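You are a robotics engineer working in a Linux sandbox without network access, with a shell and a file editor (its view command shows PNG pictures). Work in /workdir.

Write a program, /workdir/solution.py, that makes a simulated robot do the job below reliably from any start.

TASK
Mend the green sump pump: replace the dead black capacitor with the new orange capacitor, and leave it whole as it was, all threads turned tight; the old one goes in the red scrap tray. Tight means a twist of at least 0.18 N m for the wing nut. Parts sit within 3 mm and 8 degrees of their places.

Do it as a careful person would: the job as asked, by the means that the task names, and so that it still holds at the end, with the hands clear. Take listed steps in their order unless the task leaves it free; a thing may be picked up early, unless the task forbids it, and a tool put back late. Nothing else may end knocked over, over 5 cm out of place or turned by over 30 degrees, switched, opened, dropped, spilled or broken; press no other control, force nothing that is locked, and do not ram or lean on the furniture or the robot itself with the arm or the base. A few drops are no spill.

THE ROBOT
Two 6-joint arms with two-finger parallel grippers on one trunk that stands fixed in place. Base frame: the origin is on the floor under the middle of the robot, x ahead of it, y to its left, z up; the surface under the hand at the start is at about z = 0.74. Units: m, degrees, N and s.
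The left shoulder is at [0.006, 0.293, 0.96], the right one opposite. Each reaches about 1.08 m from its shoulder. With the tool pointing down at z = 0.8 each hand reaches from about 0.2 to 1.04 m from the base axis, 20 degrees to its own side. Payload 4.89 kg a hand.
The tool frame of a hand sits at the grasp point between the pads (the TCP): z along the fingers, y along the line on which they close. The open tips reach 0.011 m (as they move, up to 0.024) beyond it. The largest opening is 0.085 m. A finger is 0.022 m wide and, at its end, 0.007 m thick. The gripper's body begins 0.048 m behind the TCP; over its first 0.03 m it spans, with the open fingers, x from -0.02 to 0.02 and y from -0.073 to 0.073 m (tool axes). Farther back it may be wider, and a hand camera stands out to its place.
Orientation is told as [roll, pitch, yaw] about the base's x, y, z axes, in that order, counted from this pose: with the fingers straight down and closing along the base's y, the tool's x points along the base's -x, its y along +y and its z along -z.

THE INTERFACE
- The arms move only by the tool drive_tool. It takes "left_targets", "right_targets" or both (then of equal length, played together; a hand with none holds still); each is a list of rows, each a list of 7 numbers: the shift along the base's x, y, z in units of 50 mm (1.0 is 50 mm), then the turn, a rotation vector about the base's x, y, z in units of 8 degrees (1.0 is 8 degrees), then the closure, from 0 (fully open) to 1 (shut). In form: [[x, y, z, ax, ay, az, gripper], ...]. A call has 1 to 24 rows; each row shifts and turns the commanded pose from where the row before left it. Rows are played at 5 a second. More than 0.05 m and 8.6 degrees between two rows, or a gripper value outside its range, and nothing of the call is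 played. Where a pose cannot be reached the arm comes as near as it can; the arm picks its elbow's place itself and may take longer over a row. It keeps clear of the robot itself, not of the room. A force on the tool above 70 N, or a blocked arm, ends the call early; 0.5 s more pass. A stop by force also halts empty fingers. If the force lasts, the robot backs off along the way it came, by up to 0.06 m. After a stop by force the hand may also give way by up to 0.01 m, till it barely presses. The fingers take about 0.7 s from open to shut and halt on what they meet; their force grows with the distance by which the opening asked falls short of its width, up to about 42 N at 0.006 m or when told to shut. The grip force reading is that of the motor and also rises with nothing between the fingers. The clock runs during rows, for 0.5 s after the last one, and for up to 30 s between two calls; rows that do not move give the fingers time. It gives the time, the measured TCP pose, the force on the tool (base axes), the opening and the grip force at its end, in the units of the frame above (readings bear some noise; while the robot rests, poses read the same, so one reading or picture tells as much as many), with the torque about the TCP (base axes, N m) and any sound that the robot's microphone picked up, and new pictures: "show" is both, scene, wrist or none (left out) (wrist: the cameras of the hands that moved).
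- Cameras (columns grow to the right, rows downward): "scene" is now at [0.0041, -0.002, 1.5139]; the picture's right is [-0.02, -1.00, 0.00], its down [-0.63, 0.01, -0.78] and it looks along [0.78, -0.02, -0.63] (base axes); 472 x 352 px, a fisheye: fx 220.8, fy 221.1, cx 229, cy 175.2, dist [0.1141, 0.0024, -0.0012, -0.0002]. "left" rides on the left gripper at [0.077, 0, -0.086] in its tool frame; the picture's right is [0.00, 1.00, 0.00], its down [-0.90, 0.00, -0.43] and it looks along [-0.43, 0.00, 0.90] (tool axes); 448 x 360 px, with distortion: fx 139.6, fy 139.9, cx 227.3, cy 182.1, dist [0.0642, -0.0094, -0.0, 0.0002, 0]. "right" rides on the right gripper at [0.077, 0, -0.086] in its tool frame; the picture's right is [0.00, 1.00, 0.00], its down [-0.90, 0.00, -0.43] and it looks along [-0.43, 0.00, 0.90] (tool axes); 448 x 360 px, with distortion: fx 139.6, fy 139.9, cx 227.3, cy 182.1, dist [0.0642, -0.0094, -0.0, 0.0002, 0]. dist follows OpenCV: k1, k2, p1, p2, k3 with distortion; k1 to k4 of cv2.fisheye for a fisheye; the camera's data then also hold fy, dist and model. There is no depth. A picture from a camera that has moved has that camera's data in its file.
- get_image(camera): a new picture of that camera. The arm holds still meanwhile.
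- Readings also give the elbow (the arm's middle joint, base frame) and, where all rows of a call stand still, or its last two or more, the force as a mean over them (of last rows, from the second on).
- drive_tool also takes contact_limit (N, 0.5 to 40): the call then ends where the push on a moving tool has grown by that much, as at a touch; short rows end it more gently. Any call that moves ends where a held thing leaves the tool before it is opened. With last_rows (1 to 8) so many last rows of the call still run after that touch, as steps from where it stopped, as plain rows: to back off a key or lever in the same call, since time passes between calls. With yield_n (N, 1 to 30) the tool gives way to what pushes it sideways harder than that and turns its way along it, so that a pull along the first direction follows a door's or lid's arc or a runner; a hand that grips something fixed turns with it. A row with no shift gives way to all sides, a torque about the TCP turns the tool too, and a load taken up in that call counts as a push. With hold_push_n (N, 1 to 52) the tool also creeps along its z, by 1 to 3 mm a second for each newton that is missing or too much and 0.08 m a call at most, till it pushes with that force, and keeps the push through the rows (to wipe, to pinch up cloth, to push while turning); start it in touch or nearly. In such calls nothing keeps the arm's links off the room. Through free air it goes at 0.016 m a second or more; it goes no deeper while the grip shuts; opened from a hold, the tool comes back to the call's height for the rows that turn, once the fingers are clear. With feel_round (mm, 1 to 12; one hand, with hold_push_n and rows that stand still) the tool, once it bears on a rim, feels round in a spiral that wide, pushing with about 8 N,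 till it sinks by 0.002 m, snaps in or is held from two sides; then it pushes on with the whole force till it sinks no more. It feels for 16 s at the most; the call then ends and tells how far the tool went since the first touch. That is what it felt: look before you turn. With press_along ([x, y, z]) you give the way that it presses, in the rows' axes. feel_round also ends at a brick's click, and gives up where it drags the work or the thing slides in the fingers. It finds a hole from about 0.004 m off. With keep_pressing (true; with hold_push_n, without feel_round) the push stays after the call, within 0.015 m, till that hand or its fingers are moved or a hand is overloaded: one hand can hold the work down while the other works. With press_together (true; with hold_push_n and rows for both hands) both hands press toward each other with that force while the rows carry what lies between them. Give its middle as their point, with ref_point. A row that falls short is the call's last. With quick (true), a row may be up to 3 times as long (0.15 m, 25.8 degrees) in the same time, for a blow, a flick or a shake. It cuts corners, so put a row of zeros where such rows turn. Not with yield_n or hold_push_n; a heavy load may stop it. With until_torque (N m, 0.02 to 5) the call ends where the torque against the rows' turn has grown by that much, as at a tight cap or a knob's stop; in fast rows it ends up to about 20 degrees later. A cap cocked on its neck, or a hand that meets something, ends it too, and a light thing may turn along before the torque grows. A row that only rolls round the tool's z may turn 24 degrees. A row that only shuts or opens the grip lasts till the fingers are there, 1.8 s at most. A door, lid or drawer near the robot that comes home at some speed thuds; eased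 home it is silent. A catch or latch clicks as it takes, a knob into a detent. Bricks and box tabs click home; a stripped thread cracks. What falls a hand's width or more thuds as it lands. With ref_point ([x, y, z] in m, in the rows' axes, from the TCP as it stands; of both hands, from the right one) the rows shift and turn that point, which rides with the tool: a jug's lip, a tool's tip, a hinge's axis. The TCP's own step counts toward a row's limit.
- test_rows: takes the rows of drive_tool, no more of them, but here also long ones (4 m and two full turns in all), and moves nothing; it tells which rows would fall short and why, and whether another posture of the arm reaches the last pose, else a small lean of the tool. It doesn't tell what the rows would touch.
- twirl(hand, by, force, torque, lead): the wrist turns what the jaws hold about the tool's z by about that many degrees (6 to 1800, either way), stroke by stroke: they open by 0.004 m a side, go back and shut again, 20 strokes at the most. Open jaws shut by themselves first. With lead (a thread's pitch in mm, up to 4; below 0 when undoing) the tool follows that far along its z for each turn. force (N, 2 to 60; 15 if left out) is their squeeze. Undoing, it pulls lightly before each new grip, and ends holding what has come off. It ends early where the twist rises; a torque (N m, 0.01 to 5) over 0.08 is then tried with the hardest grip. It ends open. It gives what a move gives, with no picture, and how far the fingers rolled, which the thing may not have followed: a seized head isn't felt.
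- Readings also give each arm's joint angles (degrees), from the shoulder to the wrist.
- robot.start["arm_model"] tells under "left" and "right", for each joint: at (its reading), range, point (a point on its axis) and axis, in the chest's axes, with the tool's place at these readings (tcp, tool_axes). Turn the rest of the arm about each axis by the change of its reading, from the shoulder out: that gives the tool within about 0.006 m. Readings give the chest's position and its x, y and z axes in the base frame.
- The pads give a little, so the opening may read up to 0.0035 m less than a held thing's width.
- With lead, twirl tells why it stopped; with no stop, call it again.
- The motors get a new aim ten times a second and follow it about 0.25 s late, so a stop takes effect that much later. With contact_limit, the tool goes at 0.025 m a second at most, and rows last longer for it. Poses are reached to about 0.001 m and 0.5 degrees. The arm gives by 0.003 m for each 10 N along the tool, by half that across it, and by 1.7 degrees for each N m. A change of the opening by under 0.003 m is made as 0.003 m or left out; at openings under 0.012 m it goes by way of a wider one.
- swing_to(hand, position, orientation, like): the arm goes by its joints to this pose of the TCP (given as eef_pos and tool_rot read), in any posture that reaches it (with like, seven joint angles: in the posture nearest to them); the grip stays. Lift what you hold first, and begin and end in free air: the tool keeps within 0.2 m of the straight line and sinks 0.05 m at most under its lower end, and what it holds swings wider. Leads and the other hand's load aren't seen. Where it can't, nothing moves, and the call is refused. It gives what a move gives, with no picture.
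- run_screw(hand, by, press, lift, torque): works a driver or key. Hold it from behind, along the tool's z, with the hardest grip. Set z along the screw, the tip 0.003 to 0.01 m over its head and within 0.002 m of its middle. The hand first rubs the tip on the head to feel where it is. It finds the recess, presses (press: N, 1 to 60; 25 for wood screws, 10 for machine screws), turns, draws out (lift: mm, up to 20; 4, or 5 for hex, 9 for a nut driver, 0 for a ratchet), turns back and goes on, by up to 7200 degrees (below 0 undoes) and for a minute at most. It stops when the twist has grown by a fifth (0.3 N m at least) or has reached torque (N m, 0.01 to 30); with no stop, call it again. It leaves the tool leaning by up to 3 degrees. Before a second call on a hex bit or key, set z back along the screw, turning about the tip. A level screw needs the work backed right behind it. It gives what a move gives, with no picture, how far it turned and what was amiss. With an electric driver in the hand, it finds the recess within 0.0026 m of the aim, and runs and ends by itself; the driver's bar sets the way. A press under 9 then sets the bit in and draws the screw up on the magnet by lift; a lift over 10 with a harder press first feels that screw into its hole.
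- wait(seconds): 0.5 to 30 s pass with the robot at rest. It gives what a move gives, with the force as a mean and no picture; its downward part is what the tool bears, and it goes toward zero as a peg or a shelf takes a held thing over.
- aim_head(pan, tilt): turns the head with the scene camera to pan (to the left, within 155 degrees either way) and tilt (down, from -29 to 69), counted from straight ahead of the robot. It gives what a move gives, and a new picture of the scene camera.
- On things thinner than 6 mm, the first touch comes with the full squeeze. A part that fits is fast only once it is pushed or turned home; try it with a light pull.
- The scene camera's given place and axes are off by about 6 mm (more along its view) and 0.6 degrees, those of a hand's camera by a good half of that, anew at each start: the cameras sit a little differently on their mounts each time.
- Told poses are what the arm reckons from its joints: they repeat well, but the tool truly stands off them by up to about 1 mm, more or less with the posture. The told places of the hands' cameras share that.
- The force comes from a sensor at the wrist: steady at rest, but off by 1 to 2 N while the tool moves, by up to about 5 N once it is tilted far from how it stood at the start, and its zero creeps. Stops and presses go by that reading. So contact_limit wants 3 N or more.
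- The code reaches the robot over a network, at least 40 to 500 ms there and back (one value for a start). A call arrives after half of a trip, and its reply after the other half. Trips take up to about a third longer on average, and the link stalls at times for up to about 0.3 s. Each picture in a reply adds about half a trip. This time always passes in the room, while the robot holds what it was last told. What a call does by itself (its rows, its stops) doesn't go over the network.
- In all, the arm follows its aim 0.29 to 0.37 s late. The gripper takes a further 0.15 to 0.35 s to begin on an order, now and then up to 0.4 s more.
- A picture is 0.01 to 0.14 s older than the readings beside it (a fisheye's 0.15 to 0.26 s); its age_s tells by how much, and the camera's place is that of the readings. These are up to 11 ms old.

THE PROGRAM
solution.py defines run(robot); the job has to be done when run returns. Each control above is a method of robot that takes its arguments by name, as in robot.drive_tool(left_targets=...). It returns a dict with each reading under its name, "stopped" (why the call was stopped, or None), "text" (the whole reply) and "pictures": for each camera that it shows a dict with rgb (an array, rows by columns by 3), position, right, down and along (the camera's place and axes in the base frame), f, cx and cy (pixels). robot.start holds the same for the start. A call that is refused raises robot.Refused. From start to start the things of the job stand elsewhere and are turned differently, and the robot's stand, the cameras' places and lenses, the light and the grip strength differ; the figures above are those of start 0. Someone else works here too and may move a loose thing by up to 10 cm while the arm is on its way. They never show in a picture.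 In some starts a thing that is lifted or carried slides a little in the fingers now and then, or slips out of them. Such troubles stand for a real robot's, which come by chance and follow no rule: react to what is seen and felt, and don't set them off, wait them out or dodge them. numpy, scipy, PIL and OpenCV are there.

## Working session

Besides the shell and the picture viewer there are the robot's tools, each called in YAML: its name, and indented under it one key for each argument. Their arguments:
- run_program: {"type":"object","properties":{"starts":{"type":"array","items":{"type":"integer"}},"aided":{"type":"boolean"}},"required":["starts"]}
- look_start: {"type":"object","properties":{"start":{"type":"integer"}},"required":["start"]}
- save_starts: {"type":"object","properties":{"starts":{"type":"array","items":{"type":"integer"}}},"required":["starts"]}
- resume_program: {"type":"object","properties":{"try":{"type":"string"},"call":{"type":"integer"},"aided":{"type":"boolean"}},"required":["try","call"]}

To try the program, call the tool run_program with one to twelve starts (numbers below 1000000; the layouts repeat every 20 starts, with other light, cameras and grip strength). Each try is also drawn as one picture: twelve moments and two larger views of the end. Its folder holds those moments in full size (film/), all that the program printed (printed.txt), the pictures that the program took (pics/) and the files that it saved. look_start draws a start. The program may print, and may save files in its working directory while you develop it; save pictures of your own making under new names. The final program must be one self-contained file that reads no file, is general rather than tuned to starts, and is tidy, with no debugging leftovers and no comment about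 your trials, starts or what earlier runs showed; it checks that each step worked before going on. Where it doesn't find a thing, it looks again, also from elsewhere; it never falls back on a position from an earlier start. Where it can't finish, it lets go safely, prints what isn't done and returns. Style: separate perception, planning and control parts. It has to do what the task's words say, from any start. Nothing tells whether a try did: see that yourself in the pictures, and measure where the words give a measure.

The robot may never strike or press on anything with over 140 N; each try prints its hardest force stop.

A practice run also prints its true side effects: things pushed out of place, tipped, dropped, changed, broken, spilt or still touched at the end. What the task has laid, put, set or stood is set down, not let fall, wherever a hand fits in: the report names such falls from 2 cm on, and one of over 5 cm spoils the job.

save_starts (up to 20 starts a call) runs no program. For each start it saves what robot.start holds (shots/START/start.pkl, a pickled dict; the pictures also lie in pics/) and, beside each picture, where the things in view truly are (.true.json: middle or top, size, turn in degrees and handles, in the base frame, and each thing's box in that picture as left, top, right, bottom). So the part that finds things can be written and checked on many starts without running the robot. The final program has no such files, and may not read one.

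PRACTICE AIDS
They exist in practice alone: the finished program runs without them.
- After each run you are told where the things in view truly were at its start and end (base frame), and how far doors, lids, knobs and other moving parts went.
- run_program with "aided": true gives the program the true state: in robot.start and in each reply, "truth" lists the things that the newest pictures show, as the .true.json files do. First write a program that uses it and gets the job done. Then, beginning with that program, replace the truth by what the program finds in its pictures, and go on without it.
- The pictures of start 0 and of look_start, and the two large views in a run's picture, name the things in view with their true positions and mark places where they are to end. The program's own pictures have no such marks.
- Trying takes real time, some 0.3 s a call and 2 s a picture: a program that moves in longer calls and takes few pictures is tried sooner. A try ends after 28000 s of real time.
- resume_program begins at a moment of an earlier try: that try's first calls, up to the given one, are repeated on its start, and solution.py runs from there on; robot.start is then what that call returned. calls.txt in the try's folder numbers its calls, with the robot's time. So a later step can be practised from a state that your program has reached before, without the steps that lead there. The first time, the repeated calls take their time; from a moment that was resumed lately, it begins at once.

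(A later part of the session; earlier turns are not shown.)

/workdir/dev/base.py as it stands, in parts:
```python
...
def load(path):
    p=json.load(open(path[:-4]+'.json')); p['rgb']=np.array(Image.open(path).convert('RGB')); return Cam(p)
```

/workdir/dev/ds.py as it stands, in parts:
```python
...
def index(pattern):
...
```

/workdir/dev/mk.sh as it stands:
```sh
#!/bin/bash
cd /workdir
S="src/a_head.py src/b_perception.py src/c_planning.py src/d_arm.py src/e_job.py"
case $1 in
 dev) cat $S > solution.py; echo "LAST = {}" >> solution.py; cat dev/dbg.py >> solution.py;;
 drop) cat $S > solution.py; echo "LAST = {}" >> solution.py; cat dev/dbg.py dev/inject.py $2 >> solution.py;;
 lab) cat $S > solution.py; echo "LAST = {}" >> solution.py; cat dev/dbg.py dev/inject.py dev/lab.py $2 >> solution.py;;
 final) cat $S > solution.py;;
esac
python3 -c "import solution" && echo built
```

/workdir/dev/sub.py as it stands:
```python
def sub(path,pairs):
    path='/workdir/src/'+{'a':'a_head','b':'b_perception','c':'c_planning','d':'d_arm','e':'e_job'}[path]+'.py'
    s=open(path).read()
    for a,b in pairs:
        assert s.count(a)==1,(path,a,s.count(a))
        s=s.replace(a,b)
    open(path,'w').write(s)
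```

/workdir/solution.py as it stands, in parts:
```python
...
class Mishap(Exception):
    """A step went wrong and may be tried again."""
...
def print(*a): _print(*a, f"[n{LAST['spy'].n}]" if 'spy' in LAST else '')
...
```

```bash
cd /workdir; sed -n 341,700p src/e_job.py
```

```text
            raise Mishap(f'the {part.kind.name} is not where it was set down')

    def put_aside(self):
        """Sets the held part down on a free spot."""
        part, grasp = self.load.part, self.load.grasp
        self.set_down(self.bench.plan_set_down(part, grasp, self.bench.parking_places(part, {grasp.side, self.main})))

    def park(self, part, next_side):
        """Brings a part to a free spot at which that arm can take it up."""
        sides = [self.main] if part.fitted else sorted(ARM_AXIS, key=lambda side: side != nearest_side(part.pos))
        route = self.take(part, lambda: self.bench.plan_parking(part, sides, next_side))
        if route:
            self.lift()
            self.set_down(route)
        else:
            self.drag(part, sides)

    def drag(self, part, sides):
        """Draws a part that the jaws can't get round out of its corner, with the shut fingers pressed on it."""
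        plan = None if part.aloft or part.kind is COVER else self.bench.plan_dragging(part, sides)
        if plan is None:
            raise Mishap(f'no way was found to move the {part.kind.name}')
        grasp, shift = plan
        arm = self.use(grasp.side)
        self.travel(grasp.atop(part) + UP * 0.02, grasp.yaw, grasp.lean, 0.0)
        self.lower(grasp.atop(part), 3.0, beyond=part.top - part.base[2])
        start = arm.pos
        arm.to(start - UP * 0.0015).play(loaded=True)
        arm.to(arm.aim + shift, 0.005).play(contact_limit=15.0)
        part.pos = part.pos + at_height(arm.pos - start, 0.0)
        self.rise(0.04)

    def fetch(self, part, plan, side):
        """Grips a part on the route that plan() gives. Where there is none, it first parks the part for that arm."""
        for _ in range(9):
            route = self.take(part, plan)
            if route:
                return route
            self.park(part, side)
        raise Failure(f'no way was found to bring the {part.kind.name} to its place')

    def feel_in(self, tcp, slide):
        """Lowers the held part into its seat, and feels around for the way in if it bears on a rim.

        The part may have slid down in the fingers, by as much as slide.
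        """
        arm, kind = self.arm, self.load.part.kind
        free_force, rim = arm.force, kind.entry + slide
        for nudge in NUDGES:
            goal = tcp + (*nudge, 0.0)
            for _ in range(4):
                touched = self.lower(goal, 6.0 if kind is COVER else 4.0, beyond=0.007, careful=[rim, slide, 0.0])
                if not touched and not kind.squeeze:
                    raise Mishap(f'the {kind.name} found no seat')
                if arm.pos[2] - tcp[2] < kind.play + slide:
                    return
                push = (arm.force - free_force)[:2]
                if np.linalg.norm(push) < 1.0:
                    break
                goal = at_height(arm.pos[:2] + push / np.linalg.norm(push) * 0.0007, tcp[2])
            self.expect_free(arm.to(at_height(arm.aim, tcp[2] + rim + 0.003), 0.004).play())
        raise Mishap(f'the {kind.name} did not go in')

    def touch_top(self, part, grasp):
        """Lowers the shut fingers on a part in the pump, and notes its height. Tells whether it is there."""
        top = grasp.tcp(0.0, part.home, part.kind.height + grasp.corner)
        self.arm.jaws(0.0).play()
        touched = self.lower(top, 4.0, beyond=0.005, careful=[0.002])
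        height = self.arm.pos[2] - top[2]
        there = touched and -0.0025 < height < part.kind.entry + 0.006
        if there:
            part.pos = part.home + UP * height
        return there

    def press_home(self, part, grasp):
        """Pushes a part into its seat, and checks that it is there; the clamp bar has to snap."""
        arm, kind = self.arm, part.kind
        free_force = arm.force[2]
        if not self.touch_top(part, grasp):
            raise Mishap(f'the {kind.name} is not in the pump')
        start, snapped = arm.pos[2], False
        for _ in range(16 if part.pos[2] - part.home[2] < kind.entry - 0.001 else 0):
            arm.to(arm.aim - UP * 0.002, 0.001).pause().play(loaded=True)
            snapped = arm.heard('snap')
            if snapped or arm.force[2] - free_force > kind.press:
                break
        sunk = start - arm.pos[2]
        part.pos = part.pos - UP * sunk
        self.rise(arm.pos[2] - arm.aim[2] + 0.02)
        if part.pos[2] - part.home[2] > 0.002 or (kind is BAR and not snapped and sunk < 0.0009):
            raise Mishap(f'the {kind.name} did not go home')
        part.pos = part.home

    # ---------------------------------------------------------------- wing nuts

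    @staticmethod
    def fork(nut, grasp, turns_out):
        """TCP that brings the jaws to the height of the wings of a nut that is so many turns out."""
        foot = at_height(nut.home, TABLE + NUT_TIGHT + PITCH * np.clip(turns_out, 0.0, STUD_TURNS - 1))
        return grasp.tcp(NUT.width, foot, FORK_TIPS)

    def stroke(self, yaw, step=23.5, torque=None):
        """Rolls to this yaw with the wings between the jaws. Tells whether a rising twist ended it."""
        options = {'until_torque': torque} if torque else {}
        for _ in range(4):
            stop = self.arm.jaws(FORK_GAP).roll(yaw, step).pause().play(loaded=True, contact_limit=12.0, **options)
            if stop in ('twist', None):
                return stop == 'twist'
            if stop != 'empty':
                raise Mishap('the hand met something at a wing nut')
        return False

    def wind_back(self, tcp, yaw, lean, opening=FORK_OPEN):
        """Opens the jaws and rolls them round the standing nut."""
        self.expect_free(self.arm.jaws(opening).roll(yaw).to(tcp, lean=lean).play())

    def unscrew(self, nut):
        """Turns a wing nut off its thread, and lifts it off the stud."""
        arm, grasp = self.use(self.main), self.bench.pump_grasp(self.main, nut)
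        low, high = heading(arm.side, nut.home) + np.array([-ROLL_RANGE, ROLL_RANGE])
        inward = 60.0 if nut.turns > STUD_TURNS - 1 else 0.0      # frees a nut that is caught on the thread's end
        lowest = low + inward + FORK_SLACK * bool(inward)
        self.travel(grasp.over(nut), lowest + (nut.yaw + 90 - lowest) % 180, grasp.lean, FORK_OPEN)
        if not self.spot(arm.look(), nut, nut.pos, 0.006):
            raise Mishap('a wing nut is not where it was')
        if self.lower(self.fork(nut, grasp, nut.turns), 5.0):
            raise Mishap('the fingers met something above a wing nut')
        wings = arm.yaw - inward
        if inward:
            self.stroke(wings - FORK_SLACK, 14.0, 0.25)
            nut.turns = STUD_TURNS - inward / 360
        elif nut.turns == 0:
            self.stroke(wings + 35, 7.0)
        for extra in range(8):
            to_go = max(1.5 * inward, (STUD_TURNS - 0.3 + extra / 2 - nut.turns) * 360)
            to_go += (grasp.yaw + 90 - wings - to_go + 1) % 180 - 1
            while to_go > 1:
                if wings > high - FORK_SLACK - 1:
                    wings -= 360
                    self.wind_back(self.fork(nut, grasp, nut.turns + 0.5), low, grasp.lean)
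                end = max(low, min(high, wings + to_go + FORK_SLACK))
                if self.stroke(end, torque=0.25):
                    raise Mishap('a wing nut jams')
                turned, wings = end - FORK_SLACK - wings, end - FORK_SLACK
                to_go -= turned
                nut.turns += turned / 360
            self.wind_back(arm.aim, arm.legal_yaw(grasp.yaw, nut.home), grasp.lean, NUT.opening)
            nut.pos, nut.yaw = nut.home, grasp.yaw
            self.grip(nut, grasp)
            stop = arm.to(arm.aim + UP * 0.009, 0.002).play(contact_limit=7.0)
            if stop != 'touch':
                self.expect_free(stop)
                self.lift()
                return
            self.load = None
            wings = low + (wings - low) % 180
            arm.jaws(NUT.opening).to(self.fork(nut, grasp, nut.turns), 0.01).roll(wings).play()
        raise Failure('a wing nut does not come off')

    def tighten(self, nut, grasp):
        """Runs a nut that sits on its stud down the thread, and turns it till the twist is high enough."""
        arm = self.arm
        low, high = heading(arm.side, nut.home) + np.array([-ROLL_RANGE, ROLL_RANGE])
        self.load, nut.turns = None, STUD_TURNS
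        arm.jaws(NUT.opening).pause().play()
        arm.to(self.fork(nut, grasp, STUD_TURNS), 0.01).roll(high - (high - arm.yaw - 90) % 180).pause().play()
        zero, creep = arm.twist, 0.0
        while arm.twist - zero < TIGHT_TORQUE:
            if nut.turns < -4:
                nut.turns = STUD_TURNS
                raise Mishap('a wing nut turns without drawing tight')
            if arm.yaw < low + 1:
                back = 180.0 if creep > 0 else 2 * ROLL_RANGE
                self.wind_back(self.fork(nut, grasp, nut.turns - 0.5), arm.yaw + back, grasp.lean)
                nut.turns -= (-back % 180) / 360
            before = arm.yaw
            if arm.twist - zero > 0.1:
                self.stroke(max(low, before - 3), 1.5)
            elif creep > 0:
                self.stroke(max(low, before - 5), 2.5)
                creep -= 5
            elif self.stroke(low, 23.5 if nut.turns > 2 else 14.0, 0.12):
                creep = 60.0
            nut.turns -= (before - arm.yaw) / 360
        if nut.turns > 1.5:
            raise Mishap('a wing nut drew tight too soon')
        nut.pos, nut.turns = at_height(nut.home, TABLE + NUT_TIGHT), 0.0
        arm.jaws(FORK_OPEN).pause().play()
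        self.expect_free(arm.to(grasp.over(nut), 0.012).pause().play())

    # ---------------------------------------------------------------- the steps

    def remove(self, part):
        if part.fitted and part.kind is NUT:
            self.unscrew(part)
            self.put_aside()
        elif part.aloft:
            self.park(part, self.main)

    def refit(self, part):
        """Puts a part into the pump and makes it fast. One that went in badly is taken out first."""
        self.remove(part)
        bench, kind = self.bench, part.kind

        def plan():
            pitches = up_to(18 if kind is NUT else 6)
            return None if part.tilt else bench.plan_transfer(self.main, part, part.home, pitches)

        route = self.fetch(part, plan, self.main)
        before = self.load_sag()
        self.lift()
        tcp = self.carry(route, kind.entry + 0.016)
        slide = self.load_sag() - before
        self.feel_in(tcp, slide if slide > 0.003 and kind is not BAR else 0.0)
        part.fitted, part.pos = True, part.home
        if kind is NUT:
            self.tighten(part, route.put)
        else:
            part.yaw = bench.yaw + 90
            self.release()
            self.press_home(part, route.put)

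    def find_tray(self):
        if not self.sight(self.tray, self.tray.pos, 0.15):
            self.search(self.tray, self.tray.pos)

    def scrap(self, old):
        """Sets the dead capacitor down in the middle of the tray."""
        bench = self.bench
        if bench.in_tray(old.middle):
            return

        def plan():
            sides = [self.main] if old.fitted else sorted(ARM_AXIS, key=lambda side: side != self.arm.side)
            goal = bench.floor(self.tray.pos)
            return first(bench.plan_transfer(side, old, goal, up_to(6 if old.fitted else 24)) for side in sides)

        route = self.fetch(old, plan, nearest_side(self.tray.pos))
        self.lift()
        self.carry(route, 0.09)
        self.find_tray()
        route = bench.plan_set_down(old, route.put, [bench.floor(self.tray.pos)])
        if route is None:
            raise Mishap('the tray is out of reach')
        self.set_down(route)
        if not bench.in_tray(old.middle):
            raise Mishap('the dead capacitor is not in the tray')

    def check_tray(self, old):
        self.scrap(old)
        self.use(nearest_side(self.tray.pos))
        self.hover(self.tray.pos + UP * 0.13, 0.0, FULL_OPENING)
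        self.find_tray()
        if not self.sight(old, self.bench.floor(self.tray.pos), 0.07) or not self.bench.in_tray(old.middle):
            raise Mishap('the dead capacitor is not seen in the tray')

    # ---------------------------------------------------------------- when something goes wrong

    def persist(self, step, part):
        for attempt in range(ATTEMPTS):
            try:
                if attempt:
                    self.recover(part)
                return step(part)
            except Mishap as mishap:
                print(f'Trouble: {mishap}.')
        raise Failure('the trouble keeps coming back')

    def free_hand(self):
        """Sets down what the hand still holds, or draws the open jaws away. Tells whether it held something."""
        arm = self.arm
        if self.holding():
            self.lift()
            self.put_aside()
            return True
        self.load = None
        arm.jaws(max(arm.width + 0.008, FORK_OPEN)).pause().play()
        self.rise(0.04)
        return False

    def recover(self, part):
        """Frees the hand, and finds out where the part now is."""
        slipped = self.load is not None
        if self.free_hand() or part is None:
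            return
        if self.old.fitted and all(nut.fitted and nut.turns == 0 for nut in self.nuts):
            self.survey(None)
            return
        near = self.arm.pos if slipped else part.middle
        if not slipped and not part.fitted:
            self.misses.append((part, part.middle))
        if not ((slipped or part.fitted) and self.sits_in_pump(part)):
            part.fitted = False
            self.use(nearest_side(near))
            self.search(part, near)

    def sits_in_pump(self, part):
        """Tells whether a part is in its seat or at the mouth of it. Small ones are looked for, the others felt for."""
        arm, kind = self.use(self.main), part.kind
        grasp = self.bench.pump_grasp(self.main, part)
        part.adopt(Pose(kind, part.home + UP * kind.entry, self.bench.yaw + 90))
        part.fitted = True
        self.travel(grasp.over(part), grasp.yaw, grasp.lean, kind.opening)
        if kind not in (NUT, BAR):
            there = self.touch_top(part, grasp)
            self.rise(0.02)
            return there
        part.pos = part.home - UP * PITCH * (STUD_TURNS - np.clip(part.turns, 0, STUD_TURNS) if kind is NUT else 0.0)
        seen = first(self.spot(arm.look(), part, part.pos, 0.008))
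        if seen and kind is NUT:
            part.yaw = seen.yaw
        return seen is not None and abs(wrap(seen.yaw - part.yaw, 180)) < 8

    def withdraw(self):
        """Leaves the hand empty and out of the way, as far as that can be done."""
        for action in [self.free_hand] * 2 * bool(self.load) + [self.free_hand, self.rest]:
            try:
                action()
            except (Mishap, Failure, self.robot.Refused) as trouble:
                print(f'Trouble: {trouble}.')


def run(robot):
    job = Job(robot)
    steps = job.steps()
    try:
        while steps:
            _, step, part = steps[0]
            job.persist(step, part)
            steps.pop(0)
    except (Failure, robot.Refused) as trouble:
        print(f'Stopped: {trouble}.')
    finally:
        job.withdraw()
        print('Not done: ' + '; '.join(name for name, _, _ in steps) + '.' if steps else 'The pump is mended.')
```

```bash
cd /workdir; dev/mk.sh final; awk 'length>120' solution.py | wc -l; grep -n -i -E "truth|debug|open\(|imwrite|start [0-9]|trial|todo|pickle|\.save" solution.py; python3 - <<'E'
import ast,re,collections
src=open('solution.py').read()
t=ast.parse(src)
names=[]
for n in ast.walk(t):
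    if isinstance(n,(ast.FunctionDef,ast.ClassDef)): names.append(n.name)
for n in t.body:
    if isinstance(n,ast.Assign):
        for tg in n.targets:
            for m in ast.walk(tg):
                if isinstance(m,ast.Name): names.append(m.id)
    if isinstance(n,(ast.Import,ast.ImportFrom)):
        for a in n.names: names.append(a.asname or a.name)
for nm in sorted(set(names)):
    c=len(re.findall(r'\b'+re.escape(nm)+r'\b',src))
    if c<2: print('unused',nm)
# unused locals / args
for f in ast.walk(t):
    if isinstance(f,ast.FunctionDef):
        st={n.id for n in ast.walk(f) if isinstance(n,ast.Name) and isinstance(n.ctx,ast.Store)}|{a.arg for a in f.args.args}
        ld={n.id for n in ast.walk(f) if isinstance(n,ast.Name) and isinstance(n.ctx,ast.Load)}
        u=st-ld-{'_','self'}
        if u: print(f.name,u)
E
cp solution.py tmp/final_A.py
```

```text
built
0
```

run_program:
  starts: [240,241,242,243,244,245,246,247,248,249]

```text
start 240: the program ran to its end; ended at 1007 s after 365 calls; force stops 0; side effects: none; picture: runs/062_start240/film.png
truly, at the start (base frame, m): new orange capacitor middle [0.747, -0.329, 0.767], turned -178.0 degrees; sump pump cover middle [0.857, -0.13, 0.918], turned -90.0 degrees; wing nut middle [0.913, -0.13, 0.93], turned -90.0 degrees; wing nut middle [0.811, -0.071, 0.93], turned -90.0 degrees; wing nut middle [0.811, -0.189, 0.93], turned -90.0 degrees; red scrap tray top [0.743, 0.103, 0.744], turned -55.0 degrees
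truly, at the end (base frame, m): sump pump cover middle [0.856, -0.13, 0.918], turned -90.0 degrees; dead black capacitor middle [0.742, 0.102, 0.771], turned -75.0 degrees; red scrap tray top [0.743, 0.103, 0.744], turned -55.0 degrees
The pump is mended.

start 241: the program ran to its end; ended at 959 s after 364 calls; force stops 0; side effects: none; picture: runs/062_start241/film.png
truly, at the start (base frame, m): new orange capacitor middle [0.726, -0.151, 0.767], turned 35.0 degrees; sump pump cover middle [0.807, 0.02, 0.918], turned -90.0 degrees; wing nut middle [0.863, 0.02, 0.93], turned -90.0 degrees; wing nut middle [0.761, -0.039, 0.93], turned -90.0 degrees; red scrap tray top [0.795, 0.273, 0.744], turned -68.0 degrees
truly, at the end (base frame, m): sump pump cover middle [0.807, 0.019, 0.918], turned -90.0 degrees; dead black capacitor middle [0.796, 0.274, 0.771], turned -45.0 degrees; red scrap tray top [0.795, 0.273, 0.744], turned -68.0 degrees
The pump is mended.

start 242: the program ran to its end; ended at 1119 s after 381 calls; force stops 0; side effects: none; picture: runs/062_start242/film.png
truly, at the start (base frame, m): sump pump cover middle [0.707, 0.02, 0.918], turned -90.0 degrees; wing nut middle [0.661, 0.079, 0.93], turned -90.0 degrees; wing nut middle [0.661, -0.039, 0.93], turned -90.0 degrees; red scrap tray top [0.638, 0.235, 0.744], turned -75.0 degrees; red scrap tray middle [0.638, 0.235, 0.755], turned -75.0 degrees; casing tube middle [0.705, 0.43, 0.809], turned -90.0 degrees
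truly, at the end (base frame, m): sump pump cover middle [0.708, 0.019, 0.918], turned -90.0 degrees; wing nut middle [0.661, 0.079, 0.93], turned 7.0 degrees; dead black capacitor middle [0.638, 0.233, 0.771], turned -90.0 degrees; red scrap tray top [0.638, 0.235, 0.744], turned -75.0 degrees
The pump is mended.

start 243: the program ran to its end; ended at 1020 s after 357 calls; force stops 0; side effects: none; picture: runs/062_start243/film.png
truly, at the start (base frame, m): new orange capacitor middle [0.782, 0.01, 0.767], turned 137.0 degrees; sump pump cover middle [0.657, -0.08, 0.918], turned -90.0 degrees; wing nut middle [0.713, -0.08, 0.93], turned -90.0 degrees; wing nut middle [0.611, -0.021, 0.93], turned -90.0 degrees; wing nut middle [0.611, -0.139, 0.93], turned -90.0 degrees; red scrap tray top [0.513, 0.118, 0.744], turned -59.0 degrees; casing tube middle [0.655, 0.33, 0.809], turned -90.0 degrees; red scrap tray middle [0.513, 0.118, 0.755], turned -59.0 degrees
truly, at the end (base frame, m): sump pump cover middle [0.656, -0.08, 0.918], turned -90.0 degrees; wing nut middle [0.611, -0.021, 0.93], turned 11.0 degrees; dead black capacitor middle [0.512, 0.116, 0.771], turned -75.0 degrees; red scrap tray top [0.513, 0.118, 0.744], turned -59.0 degrees
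The pump is mended.

start 244: the program ran to its end; ended at 950 s after 366 calls; force stops 0; side effects: none; picture: runs/062_start244/film.png
truly, at the start (base frame, m): new orange capacitor middle [0.647, -0.112, 0.767], turned -179.0 degrees; sump pump cover middle [0.757, -0.03, 0.918], turned -90.0 degrees; wing nut middle [0.711, 0.029, 0.93], turned -90.0 degrees; wing nut middle [0.711, -0.089, 0.93], turned -90.0 degrees; red scrap tray top [0.664, 0.167, 0.744], turned -106.0 degrees
truly, at the end (base frame, m): sump pump cover middle [0.757, -0.029, 0.918], turned -90.0 degrees; wing nut middle [0.711, 0.029, 0.93], turned 27.0 degrees; dead black capacitor middle [0.664, 0.165, 0.771], turned -90.0 degrees; red scrap tray top [0.664, 0.167, 0.744], turned -106.0 degrees
The pump is mended.

start 245: the program ran to its end; ended at 1040 s after 392 calls; force stops 0; side effects: none; picture: runs/062_start245/film.png
truly, at the start (base frame, m): new orange capacitor middle [0.728, -0.149, 0.767], turned 16.0 degrees; sump pump cover middle [0.607, 0.02, 0.918], turned -90.0 degrees; wing nut middle [0.663, 0.02, 0.93], turned -90.0 degrees; wing nut middle [0.561, 0.079, 0.93], turned -90.0 degrees; wing nut middle [0.561, -0.039, 0.93], turned -90.0 degrees; red scrap tray top [0.689, 0.204, 0.744], turned -125.0 degrees; green sump pump middle [0.604, 0.008, 0.836], turned -90.0 degrees
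truly, at the end (base frame, m): sump pump cover middle [0.607, 0.019, 0.918], turned -90.0 degrees; wing nut middle [0.663, 0.02, 0.93], turned 30.0 degrees; wing nut middle [0.561, 0.079, 0.93], turned 17.0 degrees; wing nut middle [0.561, -0.039, 0.93], turned -44.0 degrees; dead black capacitor middle [0.69, 0.204, 0.771], turned -150.0 degrees; red scrap tray top [0.689, 0.204, 0.744], turned -125.0 degrees
The pump is mended.

start 246: the program ran to its end; ended at 1085 s after 371 calls; force stops 0; side effects: none; picture: runs/062_start246/film.png
truly, at the start (base frame, m): new orange capacitor middle [0.809, 0.051, 0.767], turned -111.0 degrees; sump pump cover middle [0.657, 0.02, 0.918], turned -90.0 degrees; wing nut middle [0.713, 0.02, 0.93], turned -90.0 degrees; wing nut middle [0.611, 0.079, 0.93], turned -90.0 degrees; wing nut middle [0.611, -0.039, 0.93], turned -90.0 degrees; red scrap tray top [0.598, 0.235, 0.744], turned -77.0 degrees
truly, at the end (base frame, m): sump pump cover middle [0.657, 0.02, 0.918], turned -90.0 degrees; wing nut middle [0.611, 0.079, 0.93], turned 24.0 degrees; wing nut middle [0.611, -0.039, 0.93], turned -99.0 degrees; dead black capacitor middle [0.599, 0.234, 0.771], turned -60.0 degrees; red scrap tray top [0.598, 0.235, 0.744], turned -77.0 degrees
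The pump is mended.

start 247: the program ran to its end; ended at 1027 s after 369 calls; force stops 0; side effects: none; picture: runs/062_start247/film.png
truly, at the start (base frame, m): new orange capacitor middle [0.884, -0.227, 0.767], turned 110.0 degrees; sump pump cover middle [0.807, -0.08, 0.918], turned -90.0 degrees; wing nut middle [0.761, -0.021, 0.93], turned -90.0 degrees; wing nut middle [0.761, -0.139, 0.93], turned -90.0 degrees; red scrap tray top [0.752, 0.126, 0.744], turned -125.0 degrees
truly, at the end (base frame, m): sump pump cover middle [0.806, -0.081, 0.918], turned -90.0 degrees; dead black capacitor middle [0.751, 0.126, 0.771], turned -150.0 degrees; red scrap tray top [0.752, 0.126, 0.744], turned -125.0 degrees
The pump is mended.

start 248: the program ran to its end; ended at 1240 s after 406 calls; force stops 0; side effects: none; picture: runs/062_start248/film.png
truly, at the start (base frame, m): new orange capacitor middle [0.618, -0.145, 0.767], turned 6.0 degrees; sump pump cover middle [0.757, -0.03, 0.918], turned -90.0 degrees; wing nut middle [0.813, -0.03, 0.93], turned -90.0 degrees; wing nut middle [0.711, 0.029, 0.93], turned -90.0 degrees; red scrap tray top [0.627, 0.201, 0.744], turned -95.0 degrees
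truly, at the end (base frame, m): sump pump cover middle [0.757, -0.03, 0.918], turned -90.0 degrees; dead black capacitor middle [0.628, 0.2, 0.771], turned -90.0 degrees; red scrap tray top [0.627, 0.201, 0.744], turned -95.0 degrees
Trouble: the wing nut left the fingers.
The pump is mended.

start 249: the program ran to its end; ended at 1015 s after 367 calls; force stops 0; side effects: none; picture: runs/062_start249/film.png
truly, at the start (base frame, m): new orange capacitor middle [0.595, -0.087, 0.767], turned 150.0 degrees; sump pump cover middle [0.757, 0.02, 0.918], turned -90.0 degrees; wing nut middle [0.813, 0.02, 0.93], turned -90.0 degrees; wing nut middle [0.711, 0.079, 0.93], turned -90.0 degrees; wing nut middle [0.711, -0.039, 0.93], turned -90.0 degrees; red scrap tray top [0.808, 0.201, 0.744], turned -85.0 degrees
truly, at the end (base frame, m): sump pump cover middle [0.757, 0.02, 0.918], turned -90.0 degrees; dead black capacitor middle [0.807, 0.202, 0.771], turned -60.0 degrees; red scrap tray top [0.808, 0.201, 0.744], turned -85.0 degrees
The pump is mended.
```

```bash
cd /workdir; ls runs/062_start240 runs/062_start240/film | head -50; ls runs/062_start240/pics | wc -l; head -c 1500 runs/062_start240/calls.txt; echo; tail -5 runs/062_start240/calls.txt; cat dev/fin.py
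```

```text
runs/062_start240:
calls.txt
film
film.png
pics
printed.txt
solution.py

runs/062_start240/film:
00_0s.png
01_41s.png
02_70s.png
03_119s.png
04_173s.png
05_241s.png
06_311s.png
07_435s.png
08_601s.png
09_790s.png
10_879s.png
11_1007s.png
106
1 3.0 s drive_tool
2 5.2 s drive_tool
3 6.4 s aim_head
4 10.3 s drive_tool
5 10.5 s get_image
6 16.3 s drive_tool
7 16.5 s get_image
8 19.4 s drive_tool
9 19.5 s get_image
10 23.4 s drive_tool
11 23.5 s get_image
12 26.4 s drive_tool
13 26.6 s get_image
14 30.3 s drive_tool
15 30.4 s get_image
16 33.3 s drive_tool
17 33.4 s get_image
18 40.6 s drive_tool
19 40.7 s get_image
20 43.5 s drive_tool
21 45.9 s drive_tool
22 47.2 s drive_tool
23 50.3 s drive_tool
24 55.1 s drive_tool
25 59.9 s drive_tool
26 64.7 s drive_tool
27 69.7 s drive_tool
28 74.5 s drive_tool
29 79.4 s drive_tool
30 84.2 s drive_tool
31 86.9 s drive_tool
32 89.9 s drive_tool
33 94.7 s drive_tool
34 99.6 s drive_tool
35 104.4 s drive_tool
36 107.0 s drive_tool
37 109.6 s drive_tool
38 110.7 s drive_tool
39 112.5 s drive_tool
40 114.5 s drive_tool
41 116.3 s drive_tool
42 118.5 s drive_tool
43 124.4 s drive_tool
44 125.6 s drive_tool
45 129.4 s drive_tool
46 131.0 s drive_tool
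47 132.8 s drive_tool
48 133.0 s get_image
49 139.0 s drive_tool
50 139.1 s get_image
51 141.9 s drive_tool
52 144.6 s drive_tool
53 145.8 s drive_tool
54 149.1 s drive_tool
55 153.9 s drive_tool
56 158.9 s drive_tool
57 163.7 s drive_tool
58 168.3 s drive_tool
59 173.0 s drive_tool
60 178.0 s drive_tool
61 182.6 s drive_tool
62 187.4 s drive_tool
63 192.2 s drive_tool
64 196.9 s drive_tool
65 201.7 s drive_tool
66 203.9 s drive_tool
67 206.5 s drive_tool
68 207.5 s drive_tool
69 209.3 s drive_tool
70 211.4 s drive_tool
71 212.8 s drive_t
361 999.1 s get_image
362 999.4 s get_image
363 1000.9 s drive_tool
364 1002.8 s drive_tool
365 1006.8 s drive_tool
"""end state of aided or unaided runs from the log"""
import sys,glob,os,pickle,numpy as np
for d in sorted(glob.glob('/workdir/runs/'+sys.argv[1])):
    if not os.path.exists(d+'/log.pkl'): continue
    L=pickle.load(open(d+'/log.pkl','rb')); last={}; C=None; nuts={}
    tw={}
    for e in L:
        for t in e.get('truth',[]):
            if 'centre' not in t: continue
            if 'cover' in t['name'] and C is None: C=np.array(t['centre'])
            if 'wing nut' in t['name'] and C is not None:
                v=np.array(t['centre'])-C
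                if abs(np.hypot(v[0]+0.012,v[1])-0.068)<0.008 and v[2]>0: nuts[round(np.degrees(np.arctan2(v[1],v[0]+0.012))/120)%3]=t['centre'][2]
            else: last[t['name']]=t
        if 'tighten' in e['tags'] and 'stroke' in e['tags']:
            h='left' if 'left_targets' in e['kw'] else 'right'
            k=tuple(np.round(np.array(e[h+'_eef_pos'][:2])/0.04).astype(int)); tw[e['part'] and tuple(np.round(e['part'][1][:2],2))]=e[h+'_torque'][2]
    s=os.path.basename(d)
    if C is not None:
        for k in ('orange','cushion','bar','cover'):
            t=[v for n,v in last.items() if k in n and ('clamp' in n or k!='bar')]
            if t: v=(np.array(t[0]['centre'])-C)*1000; s+=f" {k}({v[0]:.0f},{v[1]:.0f},{v[2]:.0f};{t[0]['tilt']:.0f})"
        s+=' nuts '+str(sorted(nuts.values()))
    print(s,'twist',[round(x,2) for x in tw.values()],'snap',sum('snap' in e.get('text','') for e in L),'crack',sum('crack' in e.get('text','') for e in L),'thud',sum('thud' in e.get('text','') for e in L))
```

View /workdir/runs/062_start248/film.png

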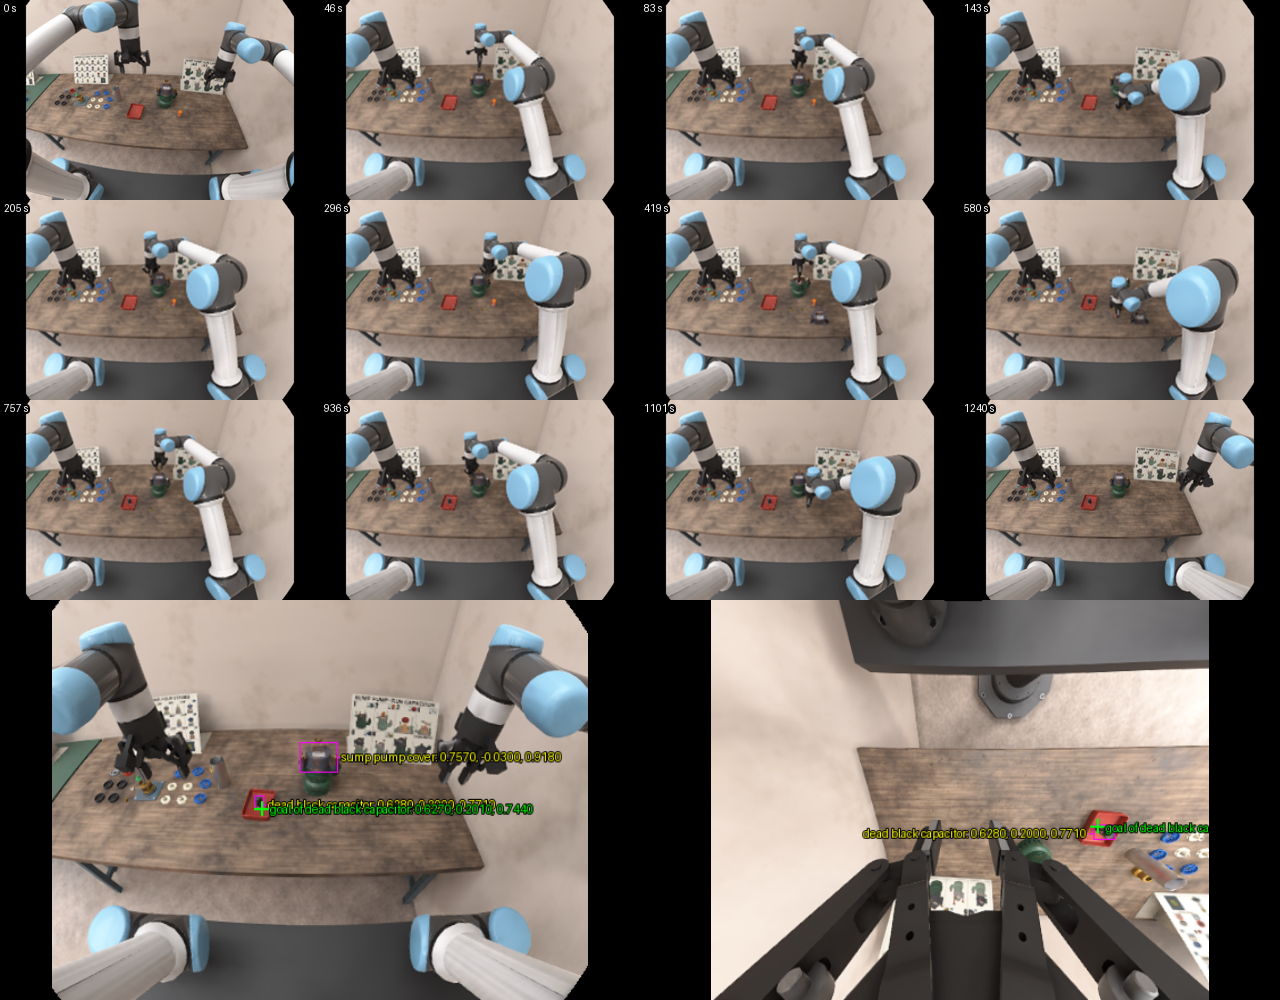

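```bash
cd /workdir; ls runs/062_start240/pics | tr '\n' ' '; echo; cat runs/062_start240/pics/$(ls runs/062_start240/pics | grep json | tail -1); python3 -c "
from PIL import Image
print(Image.open('runs/062_start240/film/11_1007s.png').size)"
```

```text
000_left.json 000_left.png 000_right.json 000_right.png 000_scene.json 000_scene.png 004_scene.json 004_scene.png 006_right.json 006_right.png 009_right.json 009_right.png 011_right.json 011_right.png 014_right.json 014_right.png 016_right.json 016_right.png 019_right.json 019_right.png 021_right.json 021_right.png 024_right.json 024_right.png 065_right.json 065_right.png 067_right.json 067_right.png 112_right.json 112_right.png 114_right.json 114_right.png 145_right.json 145_right.png 158_right.json 158_right.png 170_right.json 170_right.png 182_right.json 182_right.png 190_right.json 190_right.png 195_right.json 195_right.png 198_right.json 198_right.png 200_right.json 200_right.png 204_right.json 204_right.png 207_right.json 207_right.png 220_right.json 220_right.png 223_right.json 223_right.png 225_right.json 225_right.png 229_right.json 229_right.png 233_right.json 233_right.png 245_right.json 245_right.png 247_right.json 247_right.png 251_right.json 251_right.png 256_right.json 256_right.png 272_right.json 272_right.png 274_right.json 274_right.png 278_right.json 278_right.png 282_right.json 282_right.png 296_right.json 296_right.png 298_right.json 298_right.png 303_right.json 303_right.png 307_right.json 307_right.png 335_right.json 335_right.png 337_right.json 337_right.png 341_right.json 341_right.png 346_right.json 346_right.png 374_right.json 374_right.png 376_right.json 376_right.png 380_right.json 380_right.png 384_right.json 384_right.png 413_left.json 413_left.png 414_left.json 414_left.png 
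{"position": [0.6642, 0.1025, 0.9552], "right": [-0.0009, 1.0, 0.0018], "down": [0.9031, -0.0, 0.4295], "along": [0.4295, 0.0021, -0.9031], "f": 139.6, "cx": 227.3, "cy": 182.1, "fy": 139.9, "dist": [0.0642, -0.0094, -0.0, 0.0002, 0], "model": "radial", "age_s": 0.044}(640, 400)
```

```bash
cd /workdir; cat > dev/endcheck.py <<'E'
"""montage of the close views of the refit in unaided tries"""
import sys,glob,json,os,numpy as np,cv2
out=sys.argv[1]; rows=[]
for d in [x for p in sys.argv[2:] for x in sorted(glob.glob('/workdir/runs/'+p))]:
    js=sorted(f for f in glob.glob(d+'/pics/*.json') if 'scene' not in f and '000_' not in os.path.basename(f))
    D=[json.load(open(f)) for f in js]
    P=np.array([x['position'] for x in D])
    def tcp(x):
        r,dn,al=(np.array(x[k]) for k in ('right','down','along'))
        X=-0.90*dn-0.43*al; Z=-0.43*dn+0.90*al
        return np.array(x['position'])-0.077*X+0.086*Z
    T=np.array([tcp(x) for x in D])
    C=np.mean([T[2],T[4],T[6]],axis=0)
    mid=[i for i in range(7,len(D)) if np.hypot(*(T[i]-C)[:2])<0.03 and T[i][2]>0.89]
    nut=[i for i in range(7,len(D)) if 0.045<np.hypot(*(T[i]-C)[:2])<0.09 and 0.93<T[i][2]<1.0]
    pick=mid[-3:]+nut[-1:]
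    tiles=[]
    for i in pick+[len(D)-1]:
        x=D[i]; im=cv2.imread(js[i][:-5]+'.png')
        if i==len(D)-1: u,v=227,120; h=70
        else:
            p=np.array([C[0],C[1],0.90])-np.array(x['position'])
            l=np.array([p@np.array(x[k]) for k in ('right','down','along')])
            u,v=x['cx']+x['f']*l[0]/l[2],x['cy']+x['fy']*l[1]/l[2]; h=75 if i!=pick[-1] else 110
        tiles.append(cv2.resize(cv2.getRectSubPix(im,(2*h,2*h),(float(u),float(v))),(160,160),interpolation=cv2.INTER_CUBIC))
    row=np.hstack(tiles); cv2.putText(row,d.split('start')[-1],(2,12),0,0.45,(0,255,255),1); rows.append(row)
if len(rows)%2: rows.append(np.zeros_like(rows[0]))
n=len(rows)//2
cv2.imwrite(out,np.hstack([np.vstack(rows[:n]),np.vstack(rows[n:])]))
E
python3 dev/endcheck.py tmp/end062.png '062*'
```

```text
(no output)
```

View /workdir/tmp/end062.png

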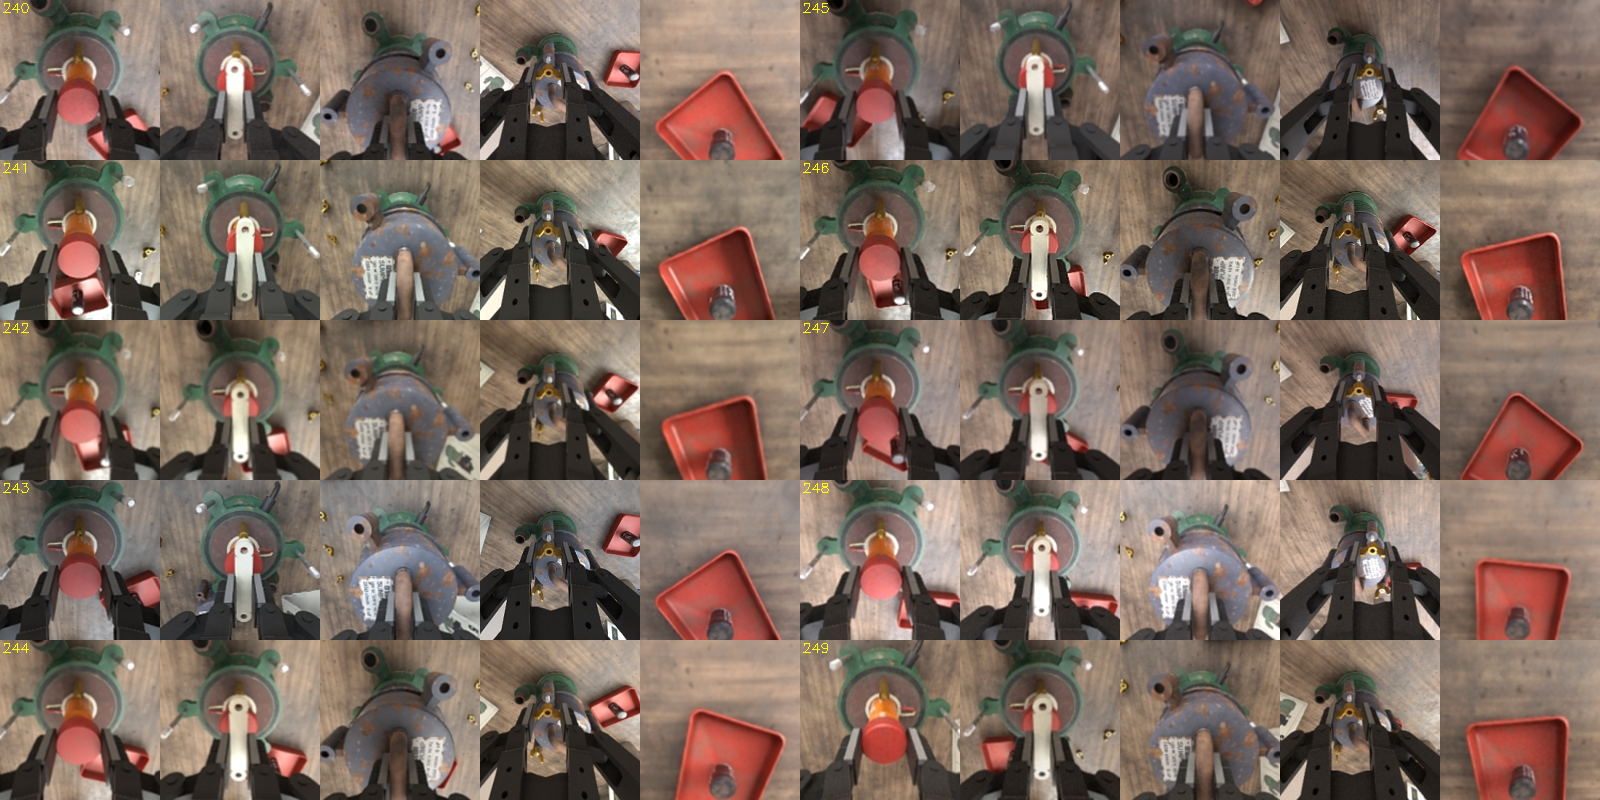

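```bash
cd /workdir/dev; python3 -c "
from sub import sub
sub('e',[('''            raise Mishap('a wing nut drew tight too soon')
''','''            raise Mishap('a wing nut drew tight too soon')
        print(f'Wing nut {self.nuts.index(nut) + 1} is tight at {arm.twist - zero:.2f} N m.')
''')])"; cd ..; dev/mk.sh final; diff solution.py tmp/final_A.py; cp solution.py tmp/final_B.py
```

```text
built
1728d1727
<         print(f'Wing nut {self.nuts.index(nut) + 1} is tight at {arm.twist - zero:.2f} N m.')
```

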